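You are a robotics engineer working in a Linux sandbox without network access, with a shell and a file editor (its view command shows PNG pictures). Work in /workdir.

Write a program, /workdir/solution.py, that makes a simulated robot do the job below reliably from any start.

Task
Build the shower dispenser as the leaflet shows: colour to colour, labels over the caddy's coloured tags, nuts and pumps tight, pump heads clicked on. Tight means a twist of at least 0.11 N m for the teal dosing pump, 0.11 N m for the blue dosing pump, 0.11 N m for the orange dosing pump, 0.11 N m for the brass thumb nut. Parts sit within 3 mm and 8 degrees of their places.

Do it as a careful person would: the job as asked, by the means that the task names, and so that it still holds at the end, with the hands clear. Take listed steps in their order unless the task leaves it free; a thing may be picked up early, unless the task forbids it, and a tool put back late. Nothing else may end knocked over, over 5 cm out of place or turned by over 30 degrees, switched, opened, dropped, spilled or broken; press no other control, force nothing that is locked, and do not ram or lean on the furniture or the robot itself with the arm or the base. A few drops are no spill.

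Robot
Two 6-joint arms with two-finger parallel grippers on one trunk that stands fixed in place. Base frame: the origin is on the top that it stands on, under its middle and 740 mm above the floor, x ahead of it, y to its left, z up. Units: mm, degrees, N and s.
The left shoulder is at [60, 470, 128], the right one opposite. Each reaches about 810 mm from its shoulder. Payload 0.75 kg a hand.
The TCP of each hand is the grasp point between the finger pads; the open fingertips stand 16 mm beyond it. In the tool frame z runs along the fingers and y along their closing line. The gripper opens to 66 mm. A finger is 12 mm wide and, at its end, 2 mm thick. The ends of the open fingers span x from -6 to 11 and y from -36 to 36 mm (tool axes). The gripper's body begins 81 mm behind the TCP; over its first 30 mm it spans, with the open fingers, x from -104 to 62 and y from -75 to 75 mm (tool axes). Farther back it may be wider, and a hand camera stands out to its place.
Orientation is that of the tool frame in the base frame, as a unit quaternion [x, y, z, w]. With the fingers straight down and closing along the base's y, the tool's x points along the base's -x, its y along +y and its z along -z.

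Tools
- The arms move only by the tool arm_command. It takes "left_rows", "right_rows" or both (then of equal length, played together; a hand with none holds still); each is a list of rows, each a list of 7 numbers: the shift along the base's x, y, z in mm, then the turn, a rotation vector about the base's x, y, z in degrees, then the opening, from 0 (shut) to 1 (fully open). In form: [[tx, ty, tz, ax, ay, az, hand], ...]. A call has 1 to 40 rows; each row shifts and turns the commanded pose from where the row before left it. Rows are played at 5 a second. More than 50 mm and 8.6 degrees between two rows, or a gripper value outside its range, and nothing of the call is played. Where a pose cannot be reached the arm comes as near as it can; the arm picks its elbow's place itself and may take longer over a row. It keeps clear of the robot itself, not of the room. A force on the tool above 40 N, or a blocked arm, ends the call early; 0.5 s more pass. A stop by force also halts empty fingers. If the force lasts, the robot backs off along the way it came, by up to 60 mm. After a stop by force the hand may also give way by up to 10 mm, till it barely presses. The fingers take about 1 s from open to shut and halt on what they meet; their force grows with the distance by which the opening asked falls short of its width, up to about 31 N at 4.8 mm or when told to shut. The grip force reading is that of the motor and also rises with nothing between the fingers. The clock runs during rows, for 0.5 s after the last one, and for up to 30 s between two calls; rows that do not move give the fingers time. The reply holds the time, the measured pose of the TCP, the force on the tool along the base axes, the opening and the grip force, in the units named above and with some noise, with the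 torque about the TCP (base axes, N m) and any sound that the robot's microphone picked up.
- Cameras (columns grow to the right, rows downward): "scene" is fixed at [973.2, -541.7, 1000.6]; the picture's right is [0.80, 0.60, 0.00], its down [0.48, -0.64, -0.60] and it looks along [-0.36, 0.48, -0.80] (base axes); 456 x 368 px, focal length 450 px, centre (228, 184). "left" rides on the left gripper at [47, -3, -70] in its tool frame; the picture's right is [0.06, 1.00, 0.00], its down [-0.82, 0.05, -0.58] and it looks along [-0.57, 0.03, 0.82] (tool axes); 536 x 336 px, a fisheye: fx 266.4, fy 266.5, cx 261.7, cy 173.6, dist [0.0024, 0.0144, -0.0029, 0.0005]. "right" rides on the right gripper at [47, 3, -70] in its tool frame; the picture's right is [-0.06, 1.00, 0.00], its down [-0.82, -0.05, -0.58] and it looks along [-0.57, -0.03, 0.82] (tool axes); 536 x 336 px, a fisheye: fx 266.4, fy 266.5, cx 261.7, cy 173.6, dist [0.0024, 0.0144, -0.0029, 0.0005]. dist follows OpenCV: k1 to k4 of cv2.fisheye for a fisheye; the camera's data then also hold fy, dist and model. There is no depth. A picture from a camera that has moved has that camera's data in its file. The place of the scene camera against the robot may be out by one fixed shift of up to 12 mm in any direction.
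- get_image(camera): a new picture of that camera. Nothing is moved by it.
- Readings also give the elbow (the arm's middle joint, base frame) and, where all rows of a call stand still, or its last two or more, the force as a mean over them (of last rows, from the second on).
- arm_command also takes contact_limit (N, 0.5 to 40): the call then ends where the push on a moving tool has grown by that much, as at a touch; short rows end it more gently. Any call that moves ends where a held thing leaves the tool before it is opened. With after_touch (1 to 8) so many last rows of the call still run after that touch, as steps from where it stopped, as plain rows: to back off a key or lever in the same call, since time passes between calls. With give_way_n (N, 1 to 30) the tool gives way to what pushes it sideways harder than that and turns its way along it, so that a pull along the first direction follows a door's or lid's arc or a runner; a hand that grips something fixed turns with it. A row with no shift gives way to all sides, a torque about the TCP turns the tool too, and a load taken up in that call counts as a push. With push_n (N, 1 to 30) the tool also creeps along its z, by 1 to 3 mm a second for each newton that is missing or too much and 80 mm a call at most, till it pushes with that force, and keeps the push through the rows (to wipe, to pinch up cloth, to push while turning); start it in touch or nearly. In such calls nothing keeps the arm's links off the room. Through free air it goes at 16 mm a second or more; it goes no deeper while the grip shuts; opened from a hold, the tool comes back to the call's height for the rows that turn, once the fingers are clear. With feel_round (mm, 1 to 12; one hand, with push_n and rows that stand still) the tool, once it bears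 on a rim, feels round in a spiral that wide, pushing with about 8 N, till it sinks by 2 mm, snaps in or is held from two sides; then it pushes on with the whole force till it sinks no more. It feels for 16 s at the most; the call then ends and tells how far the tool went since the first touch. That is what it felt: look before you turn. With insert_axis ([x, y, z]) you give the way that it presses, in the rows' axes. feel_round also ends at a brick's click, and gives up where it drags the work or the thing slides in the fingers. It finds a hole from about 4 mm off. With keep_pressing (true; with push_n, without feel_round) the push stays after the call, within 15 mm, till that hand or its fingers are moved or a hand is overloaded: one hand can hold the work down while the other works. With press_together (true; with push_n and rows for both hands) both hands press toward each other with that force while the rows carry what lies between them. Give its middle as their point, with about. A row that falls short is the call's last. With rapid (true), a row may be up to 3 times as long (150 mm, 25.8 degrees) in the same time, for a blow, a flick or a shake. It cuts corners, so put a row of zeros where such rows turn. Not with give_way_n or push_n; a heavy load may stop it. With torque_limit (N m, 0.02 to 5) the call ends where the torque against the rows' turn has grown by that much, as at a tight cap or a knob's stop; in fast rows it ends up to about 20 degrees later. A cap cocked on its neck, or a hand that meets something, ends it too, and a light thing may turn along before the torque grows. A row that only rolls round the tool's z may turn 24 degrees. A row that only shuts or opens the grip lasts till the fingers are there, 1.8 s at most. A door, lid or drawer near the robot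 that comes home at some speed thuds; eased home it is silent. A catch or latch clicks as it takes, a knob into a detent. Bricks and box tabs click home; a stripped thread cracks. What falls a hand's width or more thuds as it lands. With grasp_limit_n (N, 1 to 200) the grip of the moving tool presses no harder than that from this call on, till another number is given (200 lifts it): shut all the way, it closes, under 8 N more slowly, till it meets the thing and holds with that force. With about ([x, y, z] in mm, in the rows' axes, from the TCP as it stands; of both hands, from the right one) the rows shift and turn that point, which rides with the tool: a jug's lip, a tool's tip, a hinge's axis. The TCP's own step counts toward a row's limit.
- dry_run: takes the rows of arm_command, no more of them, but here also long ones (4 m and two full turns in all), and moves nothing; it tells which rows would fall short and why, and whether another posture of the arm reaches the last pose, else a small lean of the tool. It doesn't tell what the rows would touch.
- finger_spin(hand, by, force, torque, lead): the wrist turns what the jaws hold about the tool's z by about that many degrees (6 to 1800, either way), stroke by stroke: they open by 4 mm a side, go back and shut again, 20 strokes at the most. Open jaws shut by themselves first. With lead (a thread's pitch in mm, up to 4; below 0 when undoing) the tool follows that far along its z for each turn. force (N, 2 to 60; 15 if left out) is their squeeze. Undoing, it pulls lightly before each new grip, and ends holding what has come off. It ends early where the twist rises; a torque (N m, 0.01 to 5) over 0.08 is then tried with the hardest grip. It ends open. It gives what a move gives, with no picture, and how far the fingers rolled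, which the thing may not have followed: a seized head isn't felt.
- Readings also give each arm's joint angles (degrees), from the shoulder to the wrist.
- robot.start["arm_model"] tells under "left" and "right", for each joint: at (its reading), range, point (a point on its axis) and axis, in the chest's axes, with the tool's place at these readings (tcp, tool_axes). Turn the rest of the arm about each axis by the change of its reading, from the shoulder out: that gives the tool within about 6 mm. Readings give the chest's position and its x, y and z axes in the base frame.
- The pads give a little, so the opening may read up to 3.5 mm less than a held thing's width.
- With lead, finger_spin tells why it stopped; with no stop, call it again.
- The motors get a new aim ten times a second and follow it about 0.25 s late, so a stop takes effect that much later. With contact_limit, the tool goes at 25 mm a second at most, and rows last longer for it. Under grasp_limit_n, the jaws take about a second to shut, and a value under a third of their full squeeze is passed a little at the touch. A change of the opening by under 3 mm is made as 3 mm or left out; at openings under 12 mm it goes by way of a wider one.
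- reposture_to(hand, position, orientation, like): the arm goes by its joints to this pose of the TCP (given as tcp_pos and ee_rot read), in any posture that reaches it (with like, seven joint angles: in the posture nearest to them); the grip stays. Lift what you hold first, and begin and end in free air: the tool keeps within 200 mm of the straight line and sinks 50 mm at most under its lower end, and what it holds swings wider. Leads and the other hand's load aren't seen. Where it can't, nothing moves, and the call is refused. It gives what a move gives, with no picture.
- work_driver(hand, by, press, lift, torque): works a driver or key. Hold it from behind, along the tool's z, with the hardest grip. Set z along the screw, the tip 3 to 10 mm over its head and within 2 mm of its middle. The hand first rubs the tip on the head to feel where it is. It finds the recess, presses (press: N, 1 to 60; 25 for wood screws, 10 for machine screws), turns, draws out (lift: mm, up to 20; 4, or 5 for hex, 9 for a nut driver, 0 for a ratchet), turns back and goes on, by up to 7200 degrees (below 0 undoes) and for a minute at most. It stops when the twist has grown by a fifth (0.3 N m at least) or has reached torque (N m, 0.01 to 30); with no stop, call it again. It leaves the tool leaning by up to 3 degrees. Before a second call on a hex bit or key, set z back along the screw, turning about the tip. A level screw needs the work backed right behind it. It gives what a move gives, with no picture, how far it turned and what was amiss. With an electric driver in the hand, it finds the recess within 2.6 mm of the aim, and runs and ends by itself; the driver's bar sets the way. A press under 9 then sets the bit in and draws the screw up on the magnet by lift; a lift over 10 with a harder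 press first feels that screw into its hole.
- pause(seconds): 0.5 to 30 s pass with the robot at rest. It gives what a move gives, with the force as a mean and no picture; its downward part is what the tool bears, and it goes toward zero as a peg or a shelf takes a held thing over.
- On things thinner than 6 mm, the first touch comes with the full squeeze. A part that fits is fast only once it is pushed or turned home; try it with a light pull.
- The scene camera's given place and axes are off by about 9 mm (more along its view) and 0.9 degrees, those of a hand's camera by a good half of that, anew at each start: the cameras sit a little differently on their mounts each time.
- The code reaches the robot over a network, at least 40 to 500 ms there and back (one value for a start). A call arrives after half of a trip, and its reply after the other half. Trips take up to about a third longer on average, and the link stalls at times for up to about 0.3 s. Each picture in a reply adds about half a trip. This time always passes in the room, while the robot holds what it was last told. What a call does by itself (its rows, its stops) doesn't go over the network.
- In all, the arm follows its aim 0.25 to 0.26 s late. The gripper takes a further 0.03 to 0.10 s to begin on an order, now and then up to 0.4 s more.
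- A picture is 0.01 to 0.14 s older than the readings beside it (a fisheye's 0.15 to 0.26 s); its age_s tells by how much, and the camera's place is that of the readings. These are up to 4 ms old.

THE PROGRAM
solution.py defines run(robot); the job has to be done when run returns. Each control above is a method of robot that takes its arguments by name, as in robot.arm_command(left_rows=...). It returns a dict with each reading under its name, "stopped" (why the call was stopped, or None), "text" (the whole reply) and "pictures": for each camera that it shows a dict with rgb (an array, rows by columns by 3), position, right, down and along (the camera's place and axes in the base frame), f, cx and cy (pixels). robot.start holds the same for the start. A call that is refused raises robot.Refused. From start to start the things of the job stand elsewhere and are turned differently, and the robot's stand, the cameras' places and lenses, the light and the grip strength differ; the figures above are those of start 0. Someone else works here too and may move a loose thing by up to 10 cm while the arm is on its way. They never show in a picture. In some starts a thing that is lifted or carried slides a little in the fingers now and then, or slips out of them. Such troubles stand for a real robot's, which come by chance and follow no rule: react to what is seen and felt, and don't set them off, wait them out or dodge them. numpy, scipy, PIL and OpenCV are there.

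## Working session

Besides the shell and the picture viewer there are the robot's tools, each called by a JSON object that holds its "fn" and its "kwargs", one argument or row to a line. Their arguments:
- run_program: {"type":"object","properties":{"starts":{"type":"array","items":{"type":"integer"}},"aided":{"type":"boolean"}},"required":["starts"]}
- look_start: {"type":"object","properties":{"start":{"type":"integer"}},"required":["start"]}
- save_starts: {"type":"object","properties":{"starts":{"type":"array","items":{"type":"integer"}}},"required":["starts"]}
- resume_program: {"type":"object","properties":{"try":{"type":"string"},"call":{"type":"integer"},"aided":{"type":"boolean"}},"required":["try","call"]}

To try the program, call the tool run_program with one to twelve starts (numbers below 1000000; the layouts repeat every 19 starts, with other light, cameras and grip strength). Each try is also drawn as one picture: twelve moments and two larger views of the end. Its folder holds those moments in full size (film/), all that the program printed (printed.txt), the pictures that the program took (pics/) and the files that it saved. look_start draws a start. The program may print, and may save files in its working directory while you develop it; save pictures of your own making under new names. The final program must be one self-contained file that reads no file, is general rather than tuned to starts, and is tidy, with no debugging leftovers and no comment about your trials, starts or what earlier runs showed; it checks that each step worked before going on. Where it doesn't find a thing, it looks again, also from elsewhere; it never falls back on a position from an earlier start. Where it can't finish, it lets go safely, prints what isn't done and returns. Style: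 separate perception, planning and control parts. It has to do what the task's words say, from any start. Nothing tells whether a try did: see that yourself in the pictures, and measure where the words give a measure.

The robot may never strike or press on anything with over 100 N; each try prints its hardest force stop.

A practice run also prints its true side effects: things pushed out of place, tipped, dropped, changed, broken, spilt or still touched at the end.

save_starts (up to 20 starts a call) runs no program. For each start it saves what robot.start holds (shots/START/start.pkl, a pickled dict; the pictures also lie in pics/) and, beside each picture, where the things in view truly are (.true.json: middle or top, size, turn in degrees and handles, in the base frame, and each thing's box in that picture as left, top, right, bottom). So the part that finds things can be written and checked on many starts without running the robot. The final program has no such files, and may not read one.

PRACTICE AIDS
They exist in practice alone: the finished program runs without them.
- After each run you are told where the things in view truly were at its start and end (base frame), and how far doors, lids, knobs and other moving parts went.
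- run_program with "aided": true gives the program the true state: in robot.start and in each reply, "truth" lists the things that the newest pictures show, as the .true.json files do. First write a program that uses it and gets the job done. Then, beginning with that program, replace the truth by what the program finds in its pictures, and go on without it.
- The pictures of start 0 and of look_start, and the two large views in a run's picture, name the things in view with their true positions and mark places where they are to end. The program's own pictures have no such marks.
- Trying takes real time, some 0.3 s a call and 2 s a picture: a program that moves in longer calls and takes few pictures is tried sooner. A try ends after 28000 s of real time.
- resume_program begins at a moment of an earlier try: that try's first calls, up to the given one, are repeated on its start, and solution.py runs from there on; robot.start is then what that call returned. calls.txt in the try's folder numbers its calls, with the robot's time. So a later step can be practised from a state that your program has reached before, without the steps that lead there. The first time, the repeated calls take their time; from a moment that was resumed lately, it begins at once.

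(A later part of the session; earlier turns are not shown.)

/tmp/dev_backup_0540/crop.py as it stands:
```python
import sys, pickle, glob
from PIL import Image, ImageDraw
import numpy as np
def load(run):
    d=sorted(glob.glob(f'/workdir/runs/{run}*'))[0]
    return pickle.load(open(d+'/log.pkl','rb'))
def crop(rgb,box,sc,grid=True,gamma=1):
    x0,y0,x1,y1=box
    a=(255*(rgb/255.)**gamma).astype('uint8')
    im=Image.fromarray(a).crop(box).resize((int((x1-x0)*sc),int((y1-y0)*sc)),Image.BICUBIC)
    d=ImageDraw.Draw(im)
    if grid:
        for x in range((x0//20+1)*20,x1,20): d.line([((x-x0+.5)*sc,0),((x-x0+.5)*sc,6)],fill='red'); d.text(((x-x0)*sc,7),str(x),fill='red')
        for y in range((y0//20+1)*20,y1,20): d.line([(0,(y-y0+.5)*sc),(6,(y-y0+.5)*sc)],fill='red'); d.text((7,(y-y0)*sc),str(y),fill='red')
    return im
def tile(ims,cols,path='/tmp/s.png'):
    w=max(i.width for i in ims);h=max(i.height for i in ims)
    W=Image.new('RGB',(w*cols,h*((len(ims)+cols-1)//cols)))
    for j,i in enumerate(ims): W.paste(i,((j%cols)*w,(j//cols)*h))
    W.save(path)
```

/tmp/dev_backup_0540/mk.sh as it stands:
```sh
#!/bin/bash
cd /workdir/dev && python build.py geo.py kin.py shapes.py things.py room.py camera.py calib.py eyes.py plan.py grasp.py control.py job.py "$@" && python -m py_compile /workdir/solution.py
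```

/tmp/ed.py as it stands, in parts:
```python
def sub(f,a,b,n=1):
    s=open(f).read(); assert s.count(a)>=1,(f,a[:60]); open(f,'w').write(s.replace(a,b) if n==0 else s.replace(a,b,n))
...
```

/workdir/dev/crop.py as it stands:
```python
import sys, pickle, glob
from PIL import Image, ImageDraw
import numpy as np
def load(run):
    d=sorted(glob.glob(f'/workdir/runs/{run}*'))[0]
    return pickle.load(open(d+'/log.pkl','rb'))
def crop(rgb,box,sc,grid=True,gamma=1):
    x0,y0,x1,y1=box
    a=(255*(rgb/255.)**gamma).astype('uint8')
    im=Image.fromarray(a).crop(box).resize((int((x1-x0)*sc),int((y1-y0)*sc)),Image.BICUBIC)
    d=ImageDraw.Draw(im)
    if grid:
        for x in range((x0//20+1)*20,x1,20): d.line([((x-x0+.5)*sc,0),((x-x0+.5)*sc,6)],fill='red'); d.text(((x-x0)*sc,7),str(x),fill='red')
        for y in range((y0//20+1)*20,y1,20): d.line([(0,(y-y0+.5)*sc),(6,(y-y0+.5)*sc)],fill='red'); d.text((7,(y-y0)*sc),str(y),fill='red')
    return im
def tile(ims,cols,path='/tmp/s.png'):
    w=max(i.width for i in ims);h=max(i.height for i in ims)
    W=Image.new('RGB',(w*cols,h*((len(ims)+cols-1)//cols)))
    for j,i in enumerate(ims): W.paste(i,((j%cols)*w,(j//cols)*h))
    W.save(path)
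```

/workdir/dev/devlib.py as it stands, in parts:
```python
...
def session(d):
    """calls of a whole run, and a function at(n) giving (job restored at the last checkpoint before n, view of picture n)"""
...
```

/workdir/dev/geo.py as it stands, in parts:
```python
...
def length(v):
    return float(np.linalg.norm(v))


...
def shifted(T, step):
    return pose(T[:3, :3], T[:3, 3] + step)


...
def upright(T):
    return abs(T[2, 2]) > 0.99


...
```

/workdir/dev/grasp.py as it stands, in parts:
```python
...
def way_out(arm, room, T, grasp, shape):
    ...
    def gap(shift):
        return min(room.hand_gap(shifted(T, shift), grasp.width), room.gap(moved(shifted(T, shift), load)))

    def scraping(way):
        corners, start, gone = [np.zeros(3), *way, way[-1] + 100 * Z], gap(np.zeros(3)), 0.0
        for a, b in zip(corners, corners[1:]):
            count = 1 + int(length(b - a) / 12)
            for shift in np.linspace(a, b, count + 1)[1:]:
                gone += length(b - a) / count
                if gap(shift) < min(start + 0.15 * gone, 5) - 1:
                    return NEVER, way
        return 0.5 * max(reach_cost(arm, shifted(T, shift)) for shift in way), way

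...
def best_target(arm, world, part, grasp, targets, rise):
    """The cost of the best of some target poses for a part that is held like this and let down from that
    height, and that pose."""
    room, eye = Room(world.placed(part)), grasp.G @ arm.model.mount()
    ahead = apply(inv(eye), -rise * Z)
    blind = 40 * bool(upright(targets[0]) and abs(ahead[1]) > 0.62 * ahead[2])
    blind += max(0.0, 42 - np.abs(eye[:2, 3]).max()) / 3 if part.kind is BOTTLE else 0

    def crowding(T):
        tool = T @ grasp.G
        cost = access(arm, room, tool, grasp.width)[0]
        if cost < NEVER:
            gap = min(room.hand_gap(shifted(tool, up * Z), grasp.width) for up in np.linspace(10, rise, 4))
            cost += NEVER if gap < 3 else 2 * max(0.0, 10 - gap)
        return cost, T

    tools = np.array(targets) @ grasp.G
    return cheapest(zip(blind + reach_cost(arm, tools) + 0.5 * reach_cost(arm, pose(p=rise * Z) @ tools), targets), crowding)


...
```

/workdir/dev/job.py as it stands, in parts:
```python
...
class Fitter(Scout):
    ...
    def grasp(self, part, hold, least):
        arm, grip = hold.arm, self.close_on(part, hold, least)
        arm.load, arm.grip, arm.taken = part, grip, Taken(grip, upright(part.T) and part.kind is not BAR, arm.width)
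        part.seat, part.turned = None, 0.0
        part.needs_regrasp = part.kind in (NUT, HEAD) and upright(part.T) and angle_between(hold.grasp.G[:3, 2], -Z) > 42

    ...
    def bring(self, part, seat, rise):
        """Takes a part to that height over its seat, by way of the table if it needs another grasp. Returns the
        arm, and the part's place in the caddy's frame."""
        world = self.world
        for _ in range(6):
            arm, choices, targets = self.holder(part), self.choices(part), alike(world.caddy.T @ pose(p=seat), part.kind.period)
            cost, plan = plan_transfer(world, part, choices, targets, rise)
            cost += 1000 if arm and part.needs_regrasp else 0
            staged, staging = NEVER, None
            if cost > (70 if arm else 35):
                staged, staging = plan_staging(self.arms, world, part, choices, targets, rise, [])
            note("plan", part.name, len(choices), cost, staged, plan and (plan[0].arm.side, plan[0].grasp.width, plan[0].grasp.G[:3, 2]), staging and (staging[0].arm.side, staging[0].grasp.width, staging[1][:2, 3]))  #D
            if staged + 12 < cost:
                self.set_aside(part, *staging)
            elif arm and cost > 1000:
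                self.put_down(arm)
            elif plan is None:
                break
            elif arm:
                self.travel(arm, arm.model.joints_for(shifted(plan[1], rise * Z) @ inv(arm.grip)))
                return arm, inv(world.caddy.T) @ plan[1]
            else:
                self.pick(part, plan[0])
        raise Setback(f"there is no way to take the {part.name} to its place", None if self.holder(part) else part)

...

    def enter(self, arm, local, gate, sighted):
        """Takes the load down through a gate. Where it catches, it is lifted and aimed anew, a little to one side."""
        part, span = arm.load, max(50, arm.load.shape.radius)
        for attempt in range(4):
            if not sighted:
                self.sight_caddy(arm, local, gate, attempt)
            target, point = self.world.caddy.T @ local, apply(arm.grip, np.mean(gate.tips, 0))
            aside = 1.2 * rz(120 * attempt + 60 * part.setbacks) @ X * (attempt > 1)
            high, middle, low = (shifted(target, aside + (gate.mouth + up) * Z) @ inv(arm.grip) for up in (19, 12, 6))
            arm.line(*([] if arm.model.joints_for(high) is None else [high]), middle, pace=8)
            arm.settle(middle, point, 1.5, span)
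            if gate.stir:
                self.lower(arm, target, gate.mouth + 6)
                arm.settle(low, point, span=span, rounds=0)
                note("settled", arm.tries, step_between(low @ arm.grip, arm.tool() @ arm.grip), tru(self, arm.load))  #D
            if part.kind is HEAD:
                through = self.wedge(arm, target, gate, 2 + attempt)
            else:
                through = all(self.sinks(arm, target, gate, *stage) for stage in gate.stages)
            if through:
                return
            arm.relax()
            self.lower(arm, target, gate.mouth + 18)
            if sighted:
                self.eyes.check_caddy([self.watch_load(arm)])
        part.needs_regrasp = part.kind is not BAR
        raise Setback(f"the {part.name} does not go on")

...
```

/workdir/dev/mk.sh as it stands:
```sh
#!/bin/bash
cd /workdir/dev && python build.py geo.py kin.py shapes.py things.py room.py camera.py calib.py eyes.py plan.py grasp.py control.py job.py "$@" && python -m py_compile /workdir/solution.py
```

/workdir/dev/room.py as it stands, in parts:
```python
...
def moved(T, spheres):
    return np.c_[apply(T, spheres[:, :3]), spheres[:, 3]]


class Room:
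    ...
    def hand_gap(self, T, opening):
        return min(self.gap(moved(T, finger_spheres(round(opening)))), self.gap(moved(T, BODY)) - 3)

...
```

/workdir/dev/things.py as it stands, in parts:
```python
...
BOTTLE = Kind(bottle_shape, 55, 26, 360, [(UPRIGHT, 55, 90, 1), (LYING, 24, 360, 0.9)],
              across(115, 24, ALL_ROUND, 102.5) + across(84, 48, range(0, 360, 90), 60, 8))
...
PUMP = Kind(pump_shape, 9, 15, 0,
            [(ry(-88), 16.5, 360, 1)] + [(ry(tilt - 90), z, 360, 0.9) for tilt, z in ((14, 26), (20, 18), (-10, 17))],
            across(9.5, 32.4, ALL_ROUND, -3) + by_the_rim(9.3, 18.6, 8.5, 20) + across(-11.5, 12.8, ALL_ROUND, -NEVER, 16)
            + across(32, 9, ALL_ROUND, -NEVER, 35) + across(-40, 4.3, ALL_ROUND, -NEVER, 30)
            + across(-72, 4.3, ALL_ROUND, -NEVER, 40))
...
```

View /tmp/s.png

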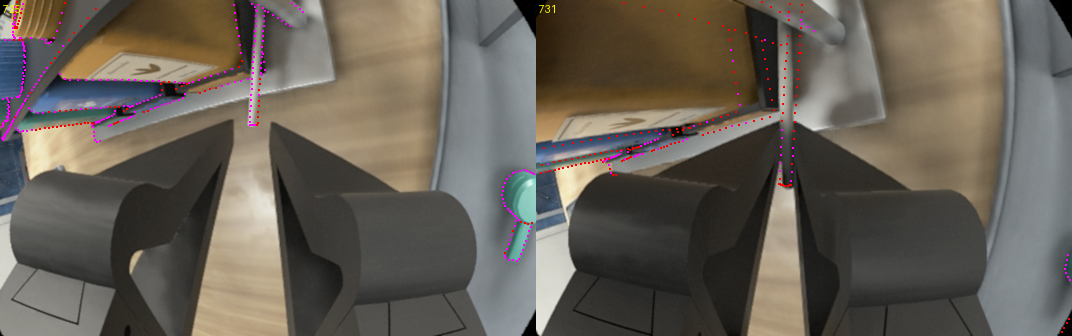

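```bash
cd /workdir/dev; cat plan.py
```

```text
from eyes import *
# ======================================================================================
# Planning: postures, routes and viewpoints
# ======================================================================================


def reach_cost(arm, T):
    """For a tool pose, or a stack of them: a cost for coming near the ends of the joints' ranges or the stretched
    arm, and for a wrist that is nearly straight or bent back."""
    q = arm.model.rough_joints(T)
    low, high = np.array([-150, -90, 42, -65, 30, -145]), np.array([150, 62, 155, 65, 105, 145])
    strain = np.maximum(np.maximum(low - q, q - high), 0).clip(max=45) @ (1, 1, 0.7, 0.2, 0.6, 0.4)
    return np.where(within_limits(q, 5), strain, NEVER)[()]


def ranked(options, surcharge, count=1000):
    """The best few of some (cost, option) pairs, as (cost, detail), once surcharge(option), which is dear to work
    out, has added its (cost, detail) to them."""
    best = []
    for cost, option in sorted(options, key=lambda pair: pair[0]):
        if cost >= (best[-1][0] if len(best) == count else NEVER):
            break
        extra, detail = surcharge(option)
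        if cost + extra < NEVER:
            best = sorted(best + [(cost + extra, detail)], key=lambda pair: pair[0])[:count]
    return best


def cheapest(options, surcharge):
    return (ranked(options, surcharge, 1) or [(NEVER, None)])[0]


def rises(arm, q):
    """Ways up from a posture, as (cost, waypoints): straight, leaning the tool outward or drawing it in where the arm
    runs out of reach; after a step to one side; or from the shoulder alone."""
    T, ways = arm.model.tool(q), [(0, [q])]
    outward = unit((T[:3, 3] - SHOULDER[arm.side]) * (1, 1, 0))
    for give in (np.r_[0, 0, 0, 3 * np.cross(outward, Z)], np.r_[-10 * outward, 0, 0, 0]):
        way, given = [q], 0
        for height in range(30, 241, 30):
            for given in range(given, 16):
                higher = arm.model.rough_joints(stepped(shifted(T, height * Z), given * give))
                if within_limits(higher, 2) and higher[2] > min(q[2], 32) - 3:
                    break
            if not within_limits(higher) or np.abs(higher - way[-1]).max() > 40:
                break
            way = way + [higher]
            if height in (30, 60, 120, 180, 240) and (given or give[3:].any()):
                ways.append((height + 4 * given, way))
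    for heading in range(0, 360, 90):
        way = [q] + [arm.model.rough_joints(shifted(T, 40 * rz(heading) @ outward + up * Z)) for up in (5, 60, 120, 180)]
        if within_limits(np.array(way), 2).all() and np.abs(np.diff(way, axis=0)).max() < 40:
            ways.append((350, way))
    return ways + [(100 + 9 * angle, [q, q - angle * np.eye(6)[1]]) for angle in (13, 24, 36) if q[1] - angle > -85]


def route(arm, room, goal):
    """Joint waypoints that take the arm, with its load, clear of the room to the goal."""
    def measure(q):
        T = arm.model.tool(q)
        load = room.gap(moved(T @ arm.grip, shape_spheres(arm.load.shape))) if arm.load else room.FAR
        return min(room.arm_gap(arm.side, q, T, max(arm.width, arm.opening)), load), T[:3, 3]

    ends = [measure(arm.q), measure(goal)]

    @functools.lru_cache(None)
    def shortfall(a, b):
        worst = 0.0
        for q in np.linspace(a, b, 2 + int((np.abs(np.subtract(a, b)) / (2, 2, 3, 5, 4, 8)).max())):
            gap, place = measure(q)
            worst = max(worst, min([18] + [g - 1 + 0.15 * length(place - p) for g, p in ends]) - gap)
            if worst > 13:
                return NEVER
        return worst

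    def danger(way):
        worst = 0.0
        for a, b in zip(way, way[1:]):
            worst = max(worst, shortfall(tuple(a), tuple(b)) if worst < NEVER else worst)
        return 60 * worst, way[1:]

    ups, downs = rises(arm, arm.q), rises(arm, goal)
    _, way = cheapest([(c + d, up + down[::-1]) for c, up in ups for d, down in downs], danger)
    if way is None:
        raise Setback(f"no clear way for the {arm.side} arm")
    return way


def looking_at(arm, target, distance, outward, sideways, roll, aside=0.0):
    """The tool's pose, with these leans (away from the shoulder, and across) and this roll, in which the camera
    sees a target just over the fingertips, or that many degrees to the side."""
    R = rz(azimuth(target - SHOULDER[arm.side])) @ ry(-outward) @ rx(sideways) @ ry(180) @ rz(roll)
    return pose(R, target - R @ apply(arm.model.mount(), distance * unit(ry(aside) @ (0, -0.27, 1))))


def best_stand(arm, room, options):
    """The best of some (cost, tool pose) pairs that is clear of the room, as (cost, joint angles)."""
    def crowding(T):
        q = arm.model.rough_joints(T)
        return (0 if q[4] > 0 and room.arm_gap(arm.side, q, T, FULL_OPENING) > 20 else NEVER), q

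    return cheapest([(cost + 0.3 * reach_cost(arm, T), T) for cost, T in options], crowding)


def viewpoint(arm, room, target, distance, outward, sideways, roll):
    """Joint angles from which the camera sees a target as nearly as may be in the wanted way; None if there are none."""
    return best_stand(arm, room, [(abs(more) + farther / 3, looking_at(arm, target, distance + farther, outward + more, sideways, roll))
                                  for more in (0, 8, 16, 24, 34, 45, -10, -20) for farther in (0, 40, 90)])[1]


def vantage(arms, world, subject, target, direction, distance):
    """An arm and joint angles from which its camera has a free sight of a target on the subject, from about this
    direction. None if there are none."""
    room, others, best = Room(world.placed()), world.placed(subject), (NEVER, None, None)
    near = [(shape, inv(T)) for shape, T in others if length(apply(T, shape.middle) - target) < shape.radius + distance]
    points = target + 12 * np.array([X, -X, Y, -Y, Z])
    for arm in arms:
        options = []
        for posture in itertools.product((-15, 0, 15, 30, 50), range(-40, 41, 20), range(-150, 151, 30), (-35, 0, 35)):
            T = looking_at(arm, target, distance, *posture)
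            eye = apply(T, arm.model.mount()[:3, 3])
            off = angle_between(eye - target, direction)
            if off < 50 and reach_cost(arm, T) < NEVER:
                hidden = sum(shape.hides(apply(back, eye), apply(back, points)).sum() for shape, back in near)
                options.append((off + 0.1 * abs(posture[3]) + 12 * hidden, T))
        best = min(best, (*best_stand(arm, room, options), arm), key=lambda option: option[0])
    return None if best[0] == NEVER else (best[2], best[1])


def lookouts(arm, world, view, hover, points):
    """A few choices of tool poses near the hover from which the camera, past fingers and load, sees most of what lies
    round these points of the caddy. Where they are several, each choice has a pose on either side of them."""
    whole, room = world.assembly(), Room(world.placed(arm.load))
    load = [(arm.load.shape, inv(arm.model.mount()) @ arm.grip)]
    worth = np.array([np.exp(-np.linalg.norm(whole.points - point, axis=1) / 25) + 0.03 / len(points) ** 2 for point in points])

    def blindness(T):
        if reach_cost(arm, T) == NEVER:
            return NEVER
        index = visible_edges(view, whole, inv(T @ arm.model.mount()) @ world.caddy.T, load)[0]
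        return reach_cost(arm, T) / 40 - np.log(worth[:, index].sum(1) + 0.01).sum()

    def crowding(stands):
        gap = min(min(room.hand_gap(T, arm.width), room.gap(moved(T @ arm.grip, shape_spheres(arm.load.shape)))) for T in stands)
        return (0 if gap > 7 else NEVER), stands

    options = []
    for far, heading, up in itertools.product((20, 40, 60, 80), range(0, 360 // len(points), 30 // len(points)), (0, 25, 50)):
        stands = [shifted(hover, world.caddy.T[:3, :3] @ rz(side * heading) @ (far, 0, up)) for side in (1, -1)[:len(points)]]
        options.append((math.hypot(far, up) / 50 + np.mean([blindness(T) for T in stands]), stands))
    return [stands for _, stands in ranked(options, crowding, 3)]
```

```bash
cd /workdir/dev; mkdir -p old/b2110; cp geo.py kin.py shapes.py things.py room.py camera.py calib.py eyes.py plan.py grasp.py control.py job.py old/b2110/
cat > e1.py <<'E'
from ed import *
sub('job.py','elif arm and cost > 1000:','elif arm and cost >= 1000:')
sub('grasp.py','''    blind += max(0.0, 42 - np.abs(eye[:2, 3]).max()) / 3 if part.kind is BOTTLE else 0
''','''    blind += max(0.0, 42 - np.abs(eye[:2, 3]).max()) / 3 if part.kind is BOTTLE else 0
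    blind += 150 * bool(part.kind is PUMP and upright(targets[0]) and grasp.width < 15)
''')
sub('grasp.py','''        return min(room.hand_gap(shifted(T, shift), grasp.width), room.gap(moved(shifted(T, shift), load)))
''','''        return min(room.hand_gap(shifted(T, shift), grasp.width),
                   room.gap(moved(shifted(T, shift), load)) - max(room.leeway - 1.5, 0))
''')
sub('grasp.py','count = 1 + int(length(b - a) / 12)','count = 1 + int(length(b - a) / 10)')
sub('job.py','''        """Takes the load down through a gate. Where it catches, it is lifted and aimed anew, a little to one side."""''',
'''        """Takes the load down through a gate. Where it catches, it is lifted and aimed anew, a little to one side. A part
        that is threaded through an earlier gate cannot fall off, and may in the end be left to settle by itself."""''')
sub('job.py','def enter(self, arm, local, gate, sighted):','def enter(self, arm, local, gate, threaded):')
sub('job.py','            if not sighted:\n','            if not threaded:\n')
sub('job.py','            if through:\n                return','            if through or threaded and attempt == 2:\n                return')
sub('job.py','            if sighted:\n','            if threaded:\n')
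E
python e1.py; grep -n sighted job.py; cd ../runs; grep -h "^#[0-9]* plan .* pump 1 " 0[23]*/log.txt | grep -o "(\(left\|right\) [0-9.]*" | awk '{print int($2/5)*5}' | sort -n | uniq -c
```

```text
      1 0
      2 5
      1 10
      2 15
     80 30
```

```bash
cd /workdir/dev; ./mk.sh spy.py m_a.py; python names.py ../solution.py | grep -v unused; cat m_a.py
```

```text
unknown self attrs set()
from spy import *
def run(robot):
    j=begin(robot)
    try:
        try: j.build(); note('DONE')
        except Exception: note(traceback.format_exc()); print(traceback.format_exc()[-400:])
        j.finish()
        if robot.start.get('truth'):
            for p in j.world.parts: note('end',p.name,tru(j,p) if p.T is not None else None)
    finally: j.robot.save()
```

{"fn": "run_program", "kwargs": {
  "starts": [385,394,396,398],
  "aided": true
}}

```text
start 385: the program ran to its end; ended at 2062 s after 926 calls; force stops 3, the hardest at 46 N; side effects: caddy head0 is still touched; picture: runs/034_start385/film.png
truly, at the start (base frame, mm): dispenser caddy middle [489.0, -8.0, 64.0], turned 99.0 degrees; teal pump bottle middle [600.0, -311.0, 65.0], turned 93.0 degrees; blue pump bottle middle [503.0, -314.0, 65.0], turned -174.0 degrees; orange pump bottle middle [437.0, -319.0, 65.0], turned 93.0 degrees; locking bar middle [537.0, -434.0, 19.0], turned -177.0 degrees; teal dosing pump middle [560.0, 438.0, 19.0], turned 79.0 degrees; teal pump head middle [484.0, 258.0, 13.0], turned 75.0 degrees; blue dosing pump middle [370.0, 410.0, 19.0], turned -162.0 degrees; blue pump head middle [455.0, 337.0, 13.0], turned -48.0 degrees; orange dosing pump middle [584.0, 215.0, 20.0], turned 151.0 degrees; orange pump head middle [498.0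, 418.0, 13.0], turned 166.0 degrees; brass thumb nut middle [558.0, 264.0, 12.0], turned 75.0 degrees; brass thumb nut middle [579.0, 342.0, 12.0], turned 75.0 degrees; pump parts tray middle [496.0, 323.0, 49.0], turned 75.0 degrees; dispenser leaflet middle [204.0, 15.0, 133.0], turned 89.0 degrees; pump bottle tray middle [533.0, -364.0, 8.0], turned 93.0 degrees
truly, at the end (base frame, mm): dispenser caddy middle [418.0, -308.0, 69.0], turned 78.0 degrees; teal pump bottle middle [404.0, -372.0, 77.0], turned 78.0 degrees; blue pump bottle middle [418.0, -308.0, 75.0], turned 78.0 degrees; orange pump bottle middle [432.0, -244.0, 73.0], turned 78.0 degrees; locking bar middle [418.0, -307.0, 118.0], turned -102.0 degrees; teal dosing pump middle [404.0, -371.0, 101.0], turned 41.0 degrees; teal pump head middle [337.0, -455.0, 322.0], turned -93.0 degrees; blue dosing pump middle [418.0, -307.0, 98.0], turned 34.0 degrees; blue pump head middle [427.0, -307.0, 161.0], turned 79.0 degrees; orange dosing pump middle [431.0, -243.0, 96.0], turned 77.0 degrees; orange pump head middle [440.0, -242.0, 159.0], turned 78.0 degrees; brass thumb nut middle [441.0, -191.0, 124.0], turned 170.0 degrees; brass thumb nut middle [393.0, -421.0, 133.0], turned -114.0 degrees; pump parts tray middle [491.0, 324.0, 49.0], turned 75.0 degrees; pump bottle tray middle [568.0, -472.0, 8.0], turned 115.0 degrees
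Setback: the right arm was stopped (stopped in row 3 (right hand): the force on the tool passed its limit at 44 N (the readings are from after the stop); the commanded pose is now the measured one).
Setback: the teal pump head does not click on.
Setback: the teal pump head does not click on.
Setback: the teal pump head sits askew.
Setback: the right arm was stopped (stopped in row 8 (right hand): the arm was blocked; the commanded pose is now the measured one).
Setback: the right arm was stopped (stopped in row 7 (right hand): the force on the tool passed its limit at 40 N (the readings are from after the stop); the commanded pose is now the measured one).
^^^^^^^^^^^^^^^^^^^^^^^^
  File "solution.py", line 1862, in line
    return self.follow(way, pace, touch)
           ~~~~~~~~~~~^^^^^^^^^^^^^^^^^^
  File "solution.py", line 1836, in follow
    raise Setback(f"the {self.side} arm was stopped ({stopped})")
<run_path>.Setback: the right arm was stopped (stopped in row 8 (right hand): the arm was blocked; the commanded pose is now the measured one)

Setback: the right arm was stopped (stopped in row 11 (right hand): the force on the tool passed its limit at 46 N (the readings are from after the stop); the commanded pose is now the measured one).
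Not done: teal pump head.

start 394: the program ran to its end; ended at 1751 s after 742 calls; force stops 0; side effects: none; picture: runs/034_start394/film.png
truly, at the start (base frame, mm): dispenser caddy middle [457.0, -40.0, 64.0], turned 89.0 degrees; teal pump bottle middle [591.0, -278.0, 65.0], turned 98.0 degrees; blue pump bottle middle [510.0, -290.0, 65.0], turned 98.0 degrees; orange pump bottle middle [429.0, -301.0, 65.0], turned 98.0 degrees; locking bar middle [538.0, -407.0, 19.0], turned -172.0 degrees; teal dosing pump middle [421.0, 134.0, 15.0], turned 172.0 degrees; teal pump head middle [514.0, 245.0, 13.0], turned 88.0 degrees; blue dosing pump middle [340.0, 228.0, 19.0], turned 178.0 degrees; blue pump head middle [516.0, 311.0, 13.0], turned 88.0 degrees; orange dosing pump middle [339.0, 141.0, 15.0], turned -38.0 degrees; orange pump head middle [518.0, 377.0, 13.0], turned 88.0 degrees; brass thumb nut middle [585.0, 269.0, 12.0], turned 88.0 degrees; brass thumb nut middle [587.0, 349.0, 12.0], turned 88.0 degrees; dispenser leaflet middle [173.0, 0.0, 133.0], turned 88.0 degrees; pump parts tray middle [511.0, 311.0, 49.0], turned 88.0 degrees; pump bottle tray middle [529.0, -338.0, 8.0], turned 98.0 degrees
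truly, at the end (base frame, mm): dispenser caddy middle [324.0, 41.0, 64.0], turned 87.0 degrees; teal pump bottle middle [320.0, -25.0, 70.0], turned 87.0 degrees; blue pump bottle middle [324.0, 41.0, 70.0], turned 87.0 degrees; orange pump bottle middle [327.0, 107.0, 70.0], turned 86.0 degrees; locking bar middle [325.0, 41.0, 113.0], turned -93.0 degrees; teal dosing pump middle [320.0, -25.0, 93.0], turned -121.0 degrees; teal pump head middle [331.0, -25.0, 156.0], turned 87.0 degrees; blue dosing pump middle [324.0, 41.0, 93.0], turned 24.0 degrees; blue pump head middle [334.0, 40.0, 156.0], turned 87.0 degrees; orange dosing pump middle [327.0, 107.0, 93.0], turned 27.0 degrees; orange pump head middle [338.0, 106.0, 156.0], turned 88.0 degrees; brass thumb nut middle [318.0, -77.0, 124.0], turned -105.0 degrees; brass thumb nut middle [330.0, 159.0, 124.0], turned -106.0 degrees; pump parts tray middle [512.0, 311.0, 49.0], turned 88.0 degrees; pump bottle tray middle [529.0, -338.0, 8.0], turned 98.0 degrees
The dispenser is built.

start 396: the program ran to its end; ended at 1498 s after 787 calls; force stops 0; side effects: none; picture: runs/034_start396/film.png
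truly, at the start (base frame, mm): dispenser caddy middle [459.0, -40.0, 64.0], turned 102.0 degrees; teal pump bottle middle [583.0, -309.0, 65.0], turned 83.0 degrees; blue pump bottle middle [502.0, -299.0, 65.0], turned 83.0 degrees; orange pump bottle middle [421.0, -290.0, 65.0], turned 83.0 degrees; locking bar middle [500.0, -420.0, 19.0], turned 173.0 degrees; teal dosing pump middle [601.0, 461.0, 15.0], turned 9.0 degrees; teal pump head middle [502.0, 264.0, 13.0], turned 94.0 degrees; blue dosing pump middle [435.0, 173.0, 15.0], turned -90.0 degrees; blue pump head middle [497.0, 330.0, 13.0], turned 94.0 degrees; orange dosing pump middle [578.0, 216.0, 15.0], turned -41.0 degrees; orange pump head middle [444.0, 420.0, 13.0], turned 142.0 degrees; brass thumb nut middle [570.0, 295.0, 12.0], turned 94.0 degrees; brass thumb nut middle [564.0, 375.0, 12.0], turned 94.0 degrees; dispenser leaflet middle [184.0, 52.0, 133.0], turned 88.0 degrees; pump parts tray middle [492.0, 330.0, 49.0], turned 94.0 degrees; pump bottle tray middle [508.0, -350.0, 8.0], turned 83.0 degrees
truly, at the end (base frame, mm): dispenser caddy middle [328.0, 42.0, 64.0], turned 82.0 degrees; teal pump bottle middle [318.0, -23.0, 70.0], turned 81.0 degrees; blue pump bottle middle [328.0, 42.0, 70.0], turned 81.0 degrees; orange pump bottle middle [337.0, 107.0, 70.0], turned 81.0 degrees; locking bar middle [327.0, 41.0, 113.0], turned 82.0 degrees; teal dosing pump middle [318.0, -23.0, 93.0], turned 37.0 degrees; teal pump head middle [328.0, -25.0, 156.0], turned 82.0 degrees; blue dosing pump middle [328.0, 42.0, 93.0], turned 82.0 degrees; blue pump head middle [338.0, 41.0, 156.0], turned 83.0 degrees; orange dosing pump middle [337.0, 107.0, 93.0], turned 37.0 degrees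; orange pump head middle [347.0, 106.0, 156.0], turned 83.0 degrees; brass thumb nut middle [311.0, -75.0, 124.0], turned -83.0 degrees; brass thumb nut middle [344.0, 159.0, 124.0], turned -155.0 degrees; pump parts tray middle [502.0, 326.0, 49.0], turned 94.0 degrees; pump bottle tray middle [508.0, -350.0, 8.0], turned 83.0 degrees
The dispenser is built.

start 398: the program ran to its end; ended at 1558 s after 777 calls; force stops 0; side effects: none; picture: runs/034_start398/film.png
truly, at the start (base frame, mm): dispenser caddy middle [467.0, -14.0, 64.0], turned 98.0 degrees; teal pump bottle middle [577.0, -258.0, 65.0], turned 96.0 degrees; blue pump bottle middle [512.0, -311.0, 65.0], turned -25.0 degrees; orange pump bottle middle [414.0, -275.0, 65.0], turned 96.0 degrees; locking bar middle [520.0, -384.0, 19.0], turned -174.0 degrees; teal dosing pump middle [354.0, 324.0, 15.0], turned 5.0 degrees; teal pump head middle [538.0, 248.0, 13.0], turned 89.0 degrees; blue dosing pump middle [663.0, 285.0, 19.0], turned 58.0 degrees; blue pump head middle [490.0, 294.0, 13.0], turned 172.0 degrees; orange dosing pump middle [433.0, 133.0, 15.0], turned 93.0 degrees; orange pump head middle [540.0, 380.0, 13.0], turned 89.0 degrees; brass thumb nut middle [608.0, 272.0, 12.0], turned 89.0 degrees; brass thumb nut middle [610.0, 352.0, 12.0], turned 89.0 degrees; dispenser leaflet middle [182.0, -23.0, 133.0], turned 90.0 degrees; pump bottle tray middle [513.0, -315.0, 8.0], turned 96.0 degrees
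truly, at the end (base frame, mm): dispenser caddy middle [335.0, 46.0, 64.0], turned 84.0 degrees; teal pump bottle middle [327.0, -19.0, 70.0], turned 83.0 degrees; blue pump bottle middle [335.0, 46.0, 70.0], turned 83.0 degrees; orange pump bottle middle [342.0, 112.0, 70.0], turned 85.0 degrees; locking bar middle [334.0, 47.0, 113.0], turned -96.0 degrees; teal dosing pump middle [327.0, -19.0, 93.0], turned 49.0 degrees; teal pump head middle [338.0, -20.0, 156.0], turned 83.0 degrees; blue dosing pump middle [335.0, 46.0, 93.0], turned 54.0 degrees; blue pump head middle [345.0, 46.0, 156.0], turned 85.0 degrees; orange dosing pump middle [342.0, 112.0, 93.0], turned -35.0 degrees; orange pump head middle [352.0, 111.0, 156.0], turned 85.0 degrees; brass thumb nut middle [322.0, -71.0, 124.0], turned 35.0 degrees; brass thumb nut middle [347.0, 164.0, 124.0], turned -178.0 degrees; pump parts tray middle [534.0, 313.0, 49.0], turned 89.0 degrees; pump bottle tray middle [513.0, -315.0, 8.0], turned 96.0 degrees
The dispenser is built.
```

```bash
cd /workdir/dev; n=$(grep -n "CHECKPOINT orange pump t" ../runs/034_start385/log.txt | cut -d: -f1); tail -n +$n ../runs/034_start385/log.txt | grep "^#" | cut -c1-230 | head -90
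```

```text
#638 CHECKPOINT orange pump t 1447.70 cpu 100
#638 plan teal pump head 42 37.42 11.16 (left 43.20 [-0.3 0.0 -0.9]) (left 23 [500.0 135.0])
#640 seen teal pump head left True [-4.1 0.6 -0.2 0.2 0.1 0.9] 0.67
#642 arrived [0.1 0.8 -1.2 0.1 0.3 0.4]
#643 gripped [0.3 1.3 -1.5 0.2 0.3 0.4] 21.90 23
#648 set down [-0.1 -0.6 0.5 0.2 -0.0 -0.2]
#652 lies [0.5 -0.6 -0.3 -0.1 -0.1 -0.8] 0.55
#652 plan teal pump head 77 6.02 inf (left 23 [-0.2 -0.3 -0.9]) None
#654 seen teal pump head left True [0.3 0.3 -0.5 -0.1 0.0 -0.3] 0.69
#656 arrived [1.6 -0.8 1.1 -0.1 0.1 0.2]
#662 held back [0.0 0.0 0.0 -0.6 -0.9 0.1]
#664 gripped [-2.5 -0.9 -1.9 0.7 0.5 -0.3] 21.70 23
#666 load True [-0.7 -0.2 -0.2 1.1 -0.6 -2.6] (0.79 0.55) 21.70
#666 plan teal pump head 1 3.90 inf (left 23.20 [-0.2 -0.3 -0.9]) None
#671 lookout [-16.8 10.9 0.1] True [0.3 1.1 0.3 -0.1 -0.2 0.1] 0.44
#677 settled 3 [0.5 0.7 1.3 -0.6 -0.2 0.1] || true [-66.5  -1.2 164. ] yaw 0 tilt 1 caddy [342.0, 28.0] 87.0
#681 stirred [-0.0 0.4 -1.3 -1.0 0.3 0.4] || true [-66.5  -0.2 153. ] yaw 0 tilt 1 caddy [342.0, 28.0] 87.0
#685 pushed 12.00 [3.7 -8.0 17.4]  [-1.0 0.7 -4.4 0.8 0.2 0.0]
#686 wedged || true [-64.5  -0.1 147. ] yaw 1 tilt 0 caddy [342.0, 28.0] 87.0
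#691 inspect teal pump head 1 True [-66.6 0.2 153.1] -0.91 0.44 || true [-66.5  -0.2 147. ] yaw 1 tilt 0 caddy [342.0, 28.0] 87.0
#698 press right 0 6.30
#710 SETBACK the right arm was stopped (stopped in row 3 (right hand): the force on the tool passed its limit at 44 N (the readings are from after the stop); the commanded pose is now the measured one)
#727 press right 0 6.50
#736 pushed 24.00 [2.8 3.3 32.4]  [-0.2 0.7 0.1 0.1 0.2 0.1]
#741 inspect teal pump head 1 True [-67.5 0.8 152.9] 1.07 0.27 || true [-66.5  -0.2 147. ] yaw 0 tilt 0 caddy [342.0, 28.0] 87.0
#741 SETBACK the teal pump head does not click on
#755 press right 0 5.10
#766 pushed 30.00 [0.3 -1.5 35.0]  [-1.0 0.2 -0.1 0.0 0.4 -0.2]
#771 inspect teal pump head 1 True [-67.8 1.2 152.8] 1.45 0.25 || true [-66.5  -0.2 147. ] yaw 0 tilt 0 caddy [342.0, 28.0] 87.0
#771 SETBACK the teal pump head does not click on
#784 press right 0 6.10
#795 pushed 30.00 [-1.5 -4.4 33.8]  [-0.5 0.5 -0.1 -0.1 -0.2 0.2]
#800 inspect teal pump head 1 False [-66.7 -0.0 153.0] 0.00 0.24 || true [-66.5  -0.2 147. ] yaw 1 tilt 0 caddy [342.0, 28.0] 87.0
#804 inspect teal pump head 2 False [-66.7 0.0 153.0] -0.00 0.06 || true [-66.5  -0.2 147. ] yaw 1 tilt 0 caddy [342.0, 28.0] 87.0
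#808 inspect teal pump head 3 False [-66.7 0.0 153.0] 0.00 0.18 || true [-66.5  -0.2 147. ] yaw 1 tilt 0 caddy [342.0, 28.0] 87.0
#808 measured teal pump head [-67.1 0.3 147.7 -0.8 1.8 0.2] 0.55
#808 SETBACK the teal pump head sits askew
#816 plan blue pump head 14 9.45 inf (left 23 [-0.3 -0.4 -0.9]) None
#818 seen blue pump head left True [-4.7 0.9 -0.1 0.0 -0.0 0.6] 0.64
#820 arrived [-0.5 1.0 1.7 0.0 0.2 -0.5]
#822 gripped [0.0 0.7 1.2 -0.3 0.2 -0.3] 21.90 23
#824 plan blue pump head 1 0.05 inf (left 23.40 [-0.3 -0.4 -0.9]) None
#826 load True [0.8 -0.0 -0.7 1.9 -0.1 -3.4] (0.78 0.68) 21.70
#828 lookout [-9.1 17.8 0.1] True [0.1 0.1 -0.1 0.1 0.0 -0.0] 0.41
#834 settled 3 [-0.4 -0.3 -4.3 -0.3 0.3 -0.1] || true [ -2.4  -0.8 157. ] yaw 0 tilt 1 caddy [342.0, 28.0] 87.0
#838 stirred [0.3 0.7 -0.2 -0.1 0.2 0.1] || true [ -1.4  -1.8 153. ] yaw 0 tilt 1 caddy [342.0, 28.0] 87.0
#842 pushed 12.00 [0.6 -2.5 20.2]  [-1.5 1.3 -2.1 0.6 0.3 0.4]
#843 wedged || true [  0.5   0.3 151. ] yaw 1 tilt 1 caddy [342.0, 28.0] 87.0
#848 inspect blue pump head 1 True [0.5 1.0 152.8] 0.08 0.43 || true [ -0.5   0.3 151. ] yaw 1 tilt 1 caddy [342.0, 28.0] 87.0
#855 press left 0 5.10
#861 pushed 15.00 [-1.0 3.4 18.4] heard: snap [-0.4 0.4 -3.8 0.3 0.3 0.0]
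#866 inspect blue pump head 1 True [0.3 0.6 147.0] 0.61 0.42 || true [  0.5   0.3 147. ] yaw 1 tilt 0 caddy [342.0, 28.0] 87.0
#866 CHECKPOINT blue pump head t 1948.40 cpu 132
#866 plan orange pump head 31 13.10 inf (left 23 [0.2 -0.4 -0.9]) None
#868 seen orange pump head left True [-5.6 0.3 0.5 0.0 0.0 1.1] 0.69
#870 arrived [-0.2 0.7 0.1 0.1 -0.1 -0.3]
#871 gripped [-0.2 0.8 -0.0 0.0 -0.1 -0.2] 21.90 23
#873 plan orange pump head 1 0.00 inf (left 23.40 [0.3 -0.4 -0.9]) None
#877 lookout [-10.8 -16.8 0.0] True [-0.5 -0.4 -0.1 -0.2 -0.1 -0.4] 0.34
#881 settled 1 [0.4 -0.4 -0.8 0.4 -0.4 0.1] || true [ 66.7  -1.2 161. ] yaw 0 tilt 0 caddy [342.0, 28.0] 87.0
#885 stirred [-0.1 -0.3 -0.8 0.4 -0.3 0.3] || true [ 65.7  -1.3 153. ] yaw 0 tilt 0 caddy [342.0, 28.0] 87.0
#889 pushed 12.00 [0.0 0.4 17.8] heard: snap [-0.2 -0.6 -6.2 0.5 0.4 -0.2]
#890 wedged || true [ 65.6  -0.3 147. ] yaw 0 tilt 1 caddy [342.0, 28.0] 87.0
#895 inspect orange pump head 1 True [66.3 0.7 147.0] -0.23 0.47 || true [ 65.6  -0.3 147. ] yaw 0 tilt 0 caddy [342.0, 28.0] 87.0
#895 CHECKPOINT orange pump head t 2005.90 cpu 133
#895 plan teal pump head 112 3.01 inf (right 23 [0.0 -0.2 -1.0]) None
#898 seen teal pump head right True [2.4 -0.1 0.4 0.0 -0.1 -1.9] 0.31
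#900 arrived [0.2 0.5 -0.7 0.1 -0.1 0.1]
#901 gripped [0.2 0.5 -1.1 0.1 -0.0 -0.2] 21.70 23
#903 plan teal pump head 1 0.00 inf (right 23.20 [0.0 -0.2 -1.0]) None
#907 lookout [-10.9 -16.8 0.1] True [-0.4 -12.5 -0.4 -0.1 -0.2 0.2] 0.48
#908 SETBACK the right arm was stopped (stopped in row 8 (right hand): the arm was blocked; the commanded pose is now the measured one)
#911 SETBACK the right arm was stopped (stopped in row 7 (right hand): the force on the tool passed its limit at 40 N (the readings are from after the stop); the commanded pose is now the measured one)
#911 Traceback (most recent call last):
#913 SETBACK the right arm was stopped (stopped in row 11 (right hand): the force on the tool passed its limit at 46 N (the readings are from after the stop); the commanded pose is now the measured one)
#915 end teal bottle || true [-65.5   0.4  16. ] yaw 0 tilt 2 caddy [418.0, -308.0] 78.0
#916 end blue bottle || true [ 0.  0. 14.] yaw 0 tilt 2 caddy [418.0, -308.0] 78.0
#917 end orange bottle || true [65.5 -0.4 12. ] yaw 0 tilt 2 caddy [418.0, -308.0] 78.0
#918 end locking bar || true [  1.    0.2 115. ] yaw -180 tilt 2 caddy [418.0, -308.0] 78.0
#919 end teal pump || true [-64.5   0.6 124.8] yaw -37 tilt 2 caddy [418.0, -308.0] 78.0
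#920 end blue pump || true [  1.    0.2 121.8] yaw -44 tilt 2 caddy [418.0, -308.0] 78.0
#921 end orange pump || true [ 66.3   0.8 119.8] yaw -1 tilt 2 caddy [418.0, -308.0] 78.0
#922 end teal pump head || true [337.0, -455.0, 322.0] yaw -93.0 tilt 33
#923 end blue pump head || true [  2.8   1.7 152. ] yaw 1 tilt 2 caddy [418.0, -308.0] 78.0
#924 end orange pump head || true [ 69.1   2.5 150. ] yaw 0 tilt 2 caddy [418.0, -308.0] 78.0
#925 end first nut || true [119.2   1.8 116. ] yaw 92 tilt 2 caddy [418.0, -308.0] 78.0
#926 end second nut || true [119.2   1.8 116. ] yaw 92 tilt 2 caddy [418.0, -308.0] 78.0
```

```bash
cd /workdir/dev; cat > t_385.py <<'E'
from devlib import *
import glob,collections
C,at=session('034_start385')
for n in range(676,712):
    c=C[n]; r=c[2]
    print(n,c[0],[l for l in r['text'].splitlines() if 'heard' in l or 'sound' in l], r.get('left_tcp_pos'), r.get('left_force'))
E
python t_385.py | cut -c1-150; cd ../runs; grep -h -A1 "pushed" 0[23]*/log.txt | grep -B1 "wedged" | grep -v "^--" | paste - - | sed 's/.*pushed \([0-9.]*\) \[[^]]*\] \([a-z: ]*\)\[\([^]]*\)\].*true \[\([^]]*\)\].*/\1 \2 | \3 | \4/' | awk -F'|' '{split($2,a," "); split($3,b," "); print $1, "dz",a[3], "z",b[3]}' | sort -k6 | awk '{print}' | grep -E "z 14[0-9]" | sort | head -60
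```

```text
676 arm_command [] [335.8, -39.1, 183.8] [1.1, -1.7, -0.6]
677 get_image [] None None
678 arm_command [] [335.4, -39.1, 175.1] [2.6, -6.1, 1.5]
679 arm_command [] [335.1, -38.4, 175.1] [4.2, -9.8, 1.5]
680 arm_command [] [335.4, -39.4, 172.8] [2.1, -5.1, 7.5]
681 get_image [] None None
682 arm_command [] [335.1, -38.2, 172.7] [-1.1, 0.2, 7.8]
683 arm_command [] [334.7, -38.4, 172.4] [1.6, -2.7, 12.3]
684 arm_command [] [334.5, -38.7, 171.3] [3.0, -7.6, 18.7]
685 arm_command [] [334.4, -38.7, 168.4] [3.7, -8.0, 17.4]
686 get_image [] None None
687 arm_command [] [334.6, -38.9, 166.9] [2.8, -7.7, 5.3]
688 arm_command [] [334.2, -39.1, 166.8] [0.2, -0.9, 0.4]
689 arm_command [] [320.6, -25.2, 223.7] [-0.7, 1.4, -3.3]
690 get_image [] None None
691 get_image [] None None
692 arm_command [] [340.6, 469.6, 318.9] [2.9, -0.6, 2.7]
693 arm_command [] [340.4, 469.7, 318.8] [2.1, 0.1, 1.9]
694 get_image [] None None
695 arm_command [] [340.4, 469.6, 318.8] [2.3, 1.0, 1.9]
696 arm_command [] [340.4, 469.7, 318.8] [3.3, -1.0, 2.4]
697 arm_command [] [340.4, 469.7, 318.8] [3.1, 0.6, 2.3]
698 arm_command [] [340.4, 469.7, 318.8] [3.2, 0.4, 2.3]
699 arm_command [] [340.4, 469.7, 318.8] [3.2, -0.8, 3.1]
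700 arm_command [] [340.4, 469.7, 318.8] [2.1, 0.2, 2.7]
701 arm_command [] [340.4, 469.7, 318.8] [3.2, 0.2, 2.5]
702 arm_command [] [340.4, 469.7, 318.8] [2.7, 0.2, 2.6]
703 arm_command [] [340.4, 469.7, 318.8] [2.8, 0.5, 2.4]
704 arm_command [] [340.4, 469.7, 318.8] [2.3, -0.2, 1.6]
705 arm_command [] [340.4, 469.7, 318.8] [3.2, 0.5, 2.0]
706 arm_command [] [340.4, 469.7, 318.8] [2.7, 0.2, 2.5]
707 arm_command [] [340.4, 469.7, 318.8] [2.9, -0.8, 2.7]
708 arm_command [] [340.4, 469.7, 318.8] [2.6, -0.7, 1.6]
709 arm_command [] [340.4, 469.7, 318.8] [2.9, -0.6, 2.3]
710 arm_command [] [339.9, 470.0, 318.6] [-1.2, 0.7, -2.0]
711 arm_command [] [339.9, 470.0, 318.6] [-1.2, -0.1, -0.7]
12.00    dz -3.8 z 149.
12.00    dz -4.4 z 147.
12.00    dz -4.5 z 148.
12.00    dz -4.7 z 148.
12.00 heard: snap   dz -15.2 z 147.
12.00 heard: snap   dz -5.3 z 147.
12.00 heard: snap   dz -5.5 z 147.
12.00 heard: snap   dz -5.7 z 147.
12.00 heard: snap   dz -5.8 z 147.
12.00 heard: snap   dz -5.8 z 147.
12.00 heard: snap   dz -5.8 z 147.
12.00 heard: snap   dz -5.9 z 147.
12.00 heard: snap   dz -5.9 z 147.
12.00 heard: snap   dz -6.0 z 146.
12.00 heard: snap   dz -6.0 z 147.
12.00 heard: snap   dz -6.0 z 147.
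12.00 heard: snap   dz -6.1 z 147.
12.00 heard: snap   dz -6.2 z 147.
12.00 heard: snap   dz -6.2 z 147.
12.00 heard: snap   dz -6.2 z 147.
12.00 heard: snap   dz -6.2 z 147.
12.00 heard: snap   dz -6.3 z 147.
12.00 heard: snap   dz -6.3 z 147.
12.00 heard: snap   dz -6.3 z 147.
12.00 heard: snap   dz -6.4 z 147.
12.00 heard: snap   dz -6.6 z 147.
12.00 heard: snap   dz -6.6 z 147.
12.00 heard: snap   dz -6.6 z 147.
12.00 heard: snap   dz -6.7 z 147.
12.00 heard: snap   dz -6.9 z 147.
12.00 heard: snap   dz -7.4 z 147.
12.00 heard: snap   dz -7.8 z 147.
12.00 heard: snap   dz -8.0 z 148.
9.00 heard: snap   dz -4.5 z 147.
9.00 heard: snap   dz -4.8 z 147.
9.00 heard: snap   dz -5.2 z 147.
9.00 heard: snap   dz -5.2 z 147.
9.00 heard: snap   dz -5.3 z 147.
9.00 heard: snap   dz -5.4 z 147.
9.00 heard: snap   dz -5.5 z 147.
9.00 heard: snap   dz -5.5 z 147.
9.00 heard: snap   dz -5.7 z 147.
9.00 heard: snap   dz -5.9 z 147.
```

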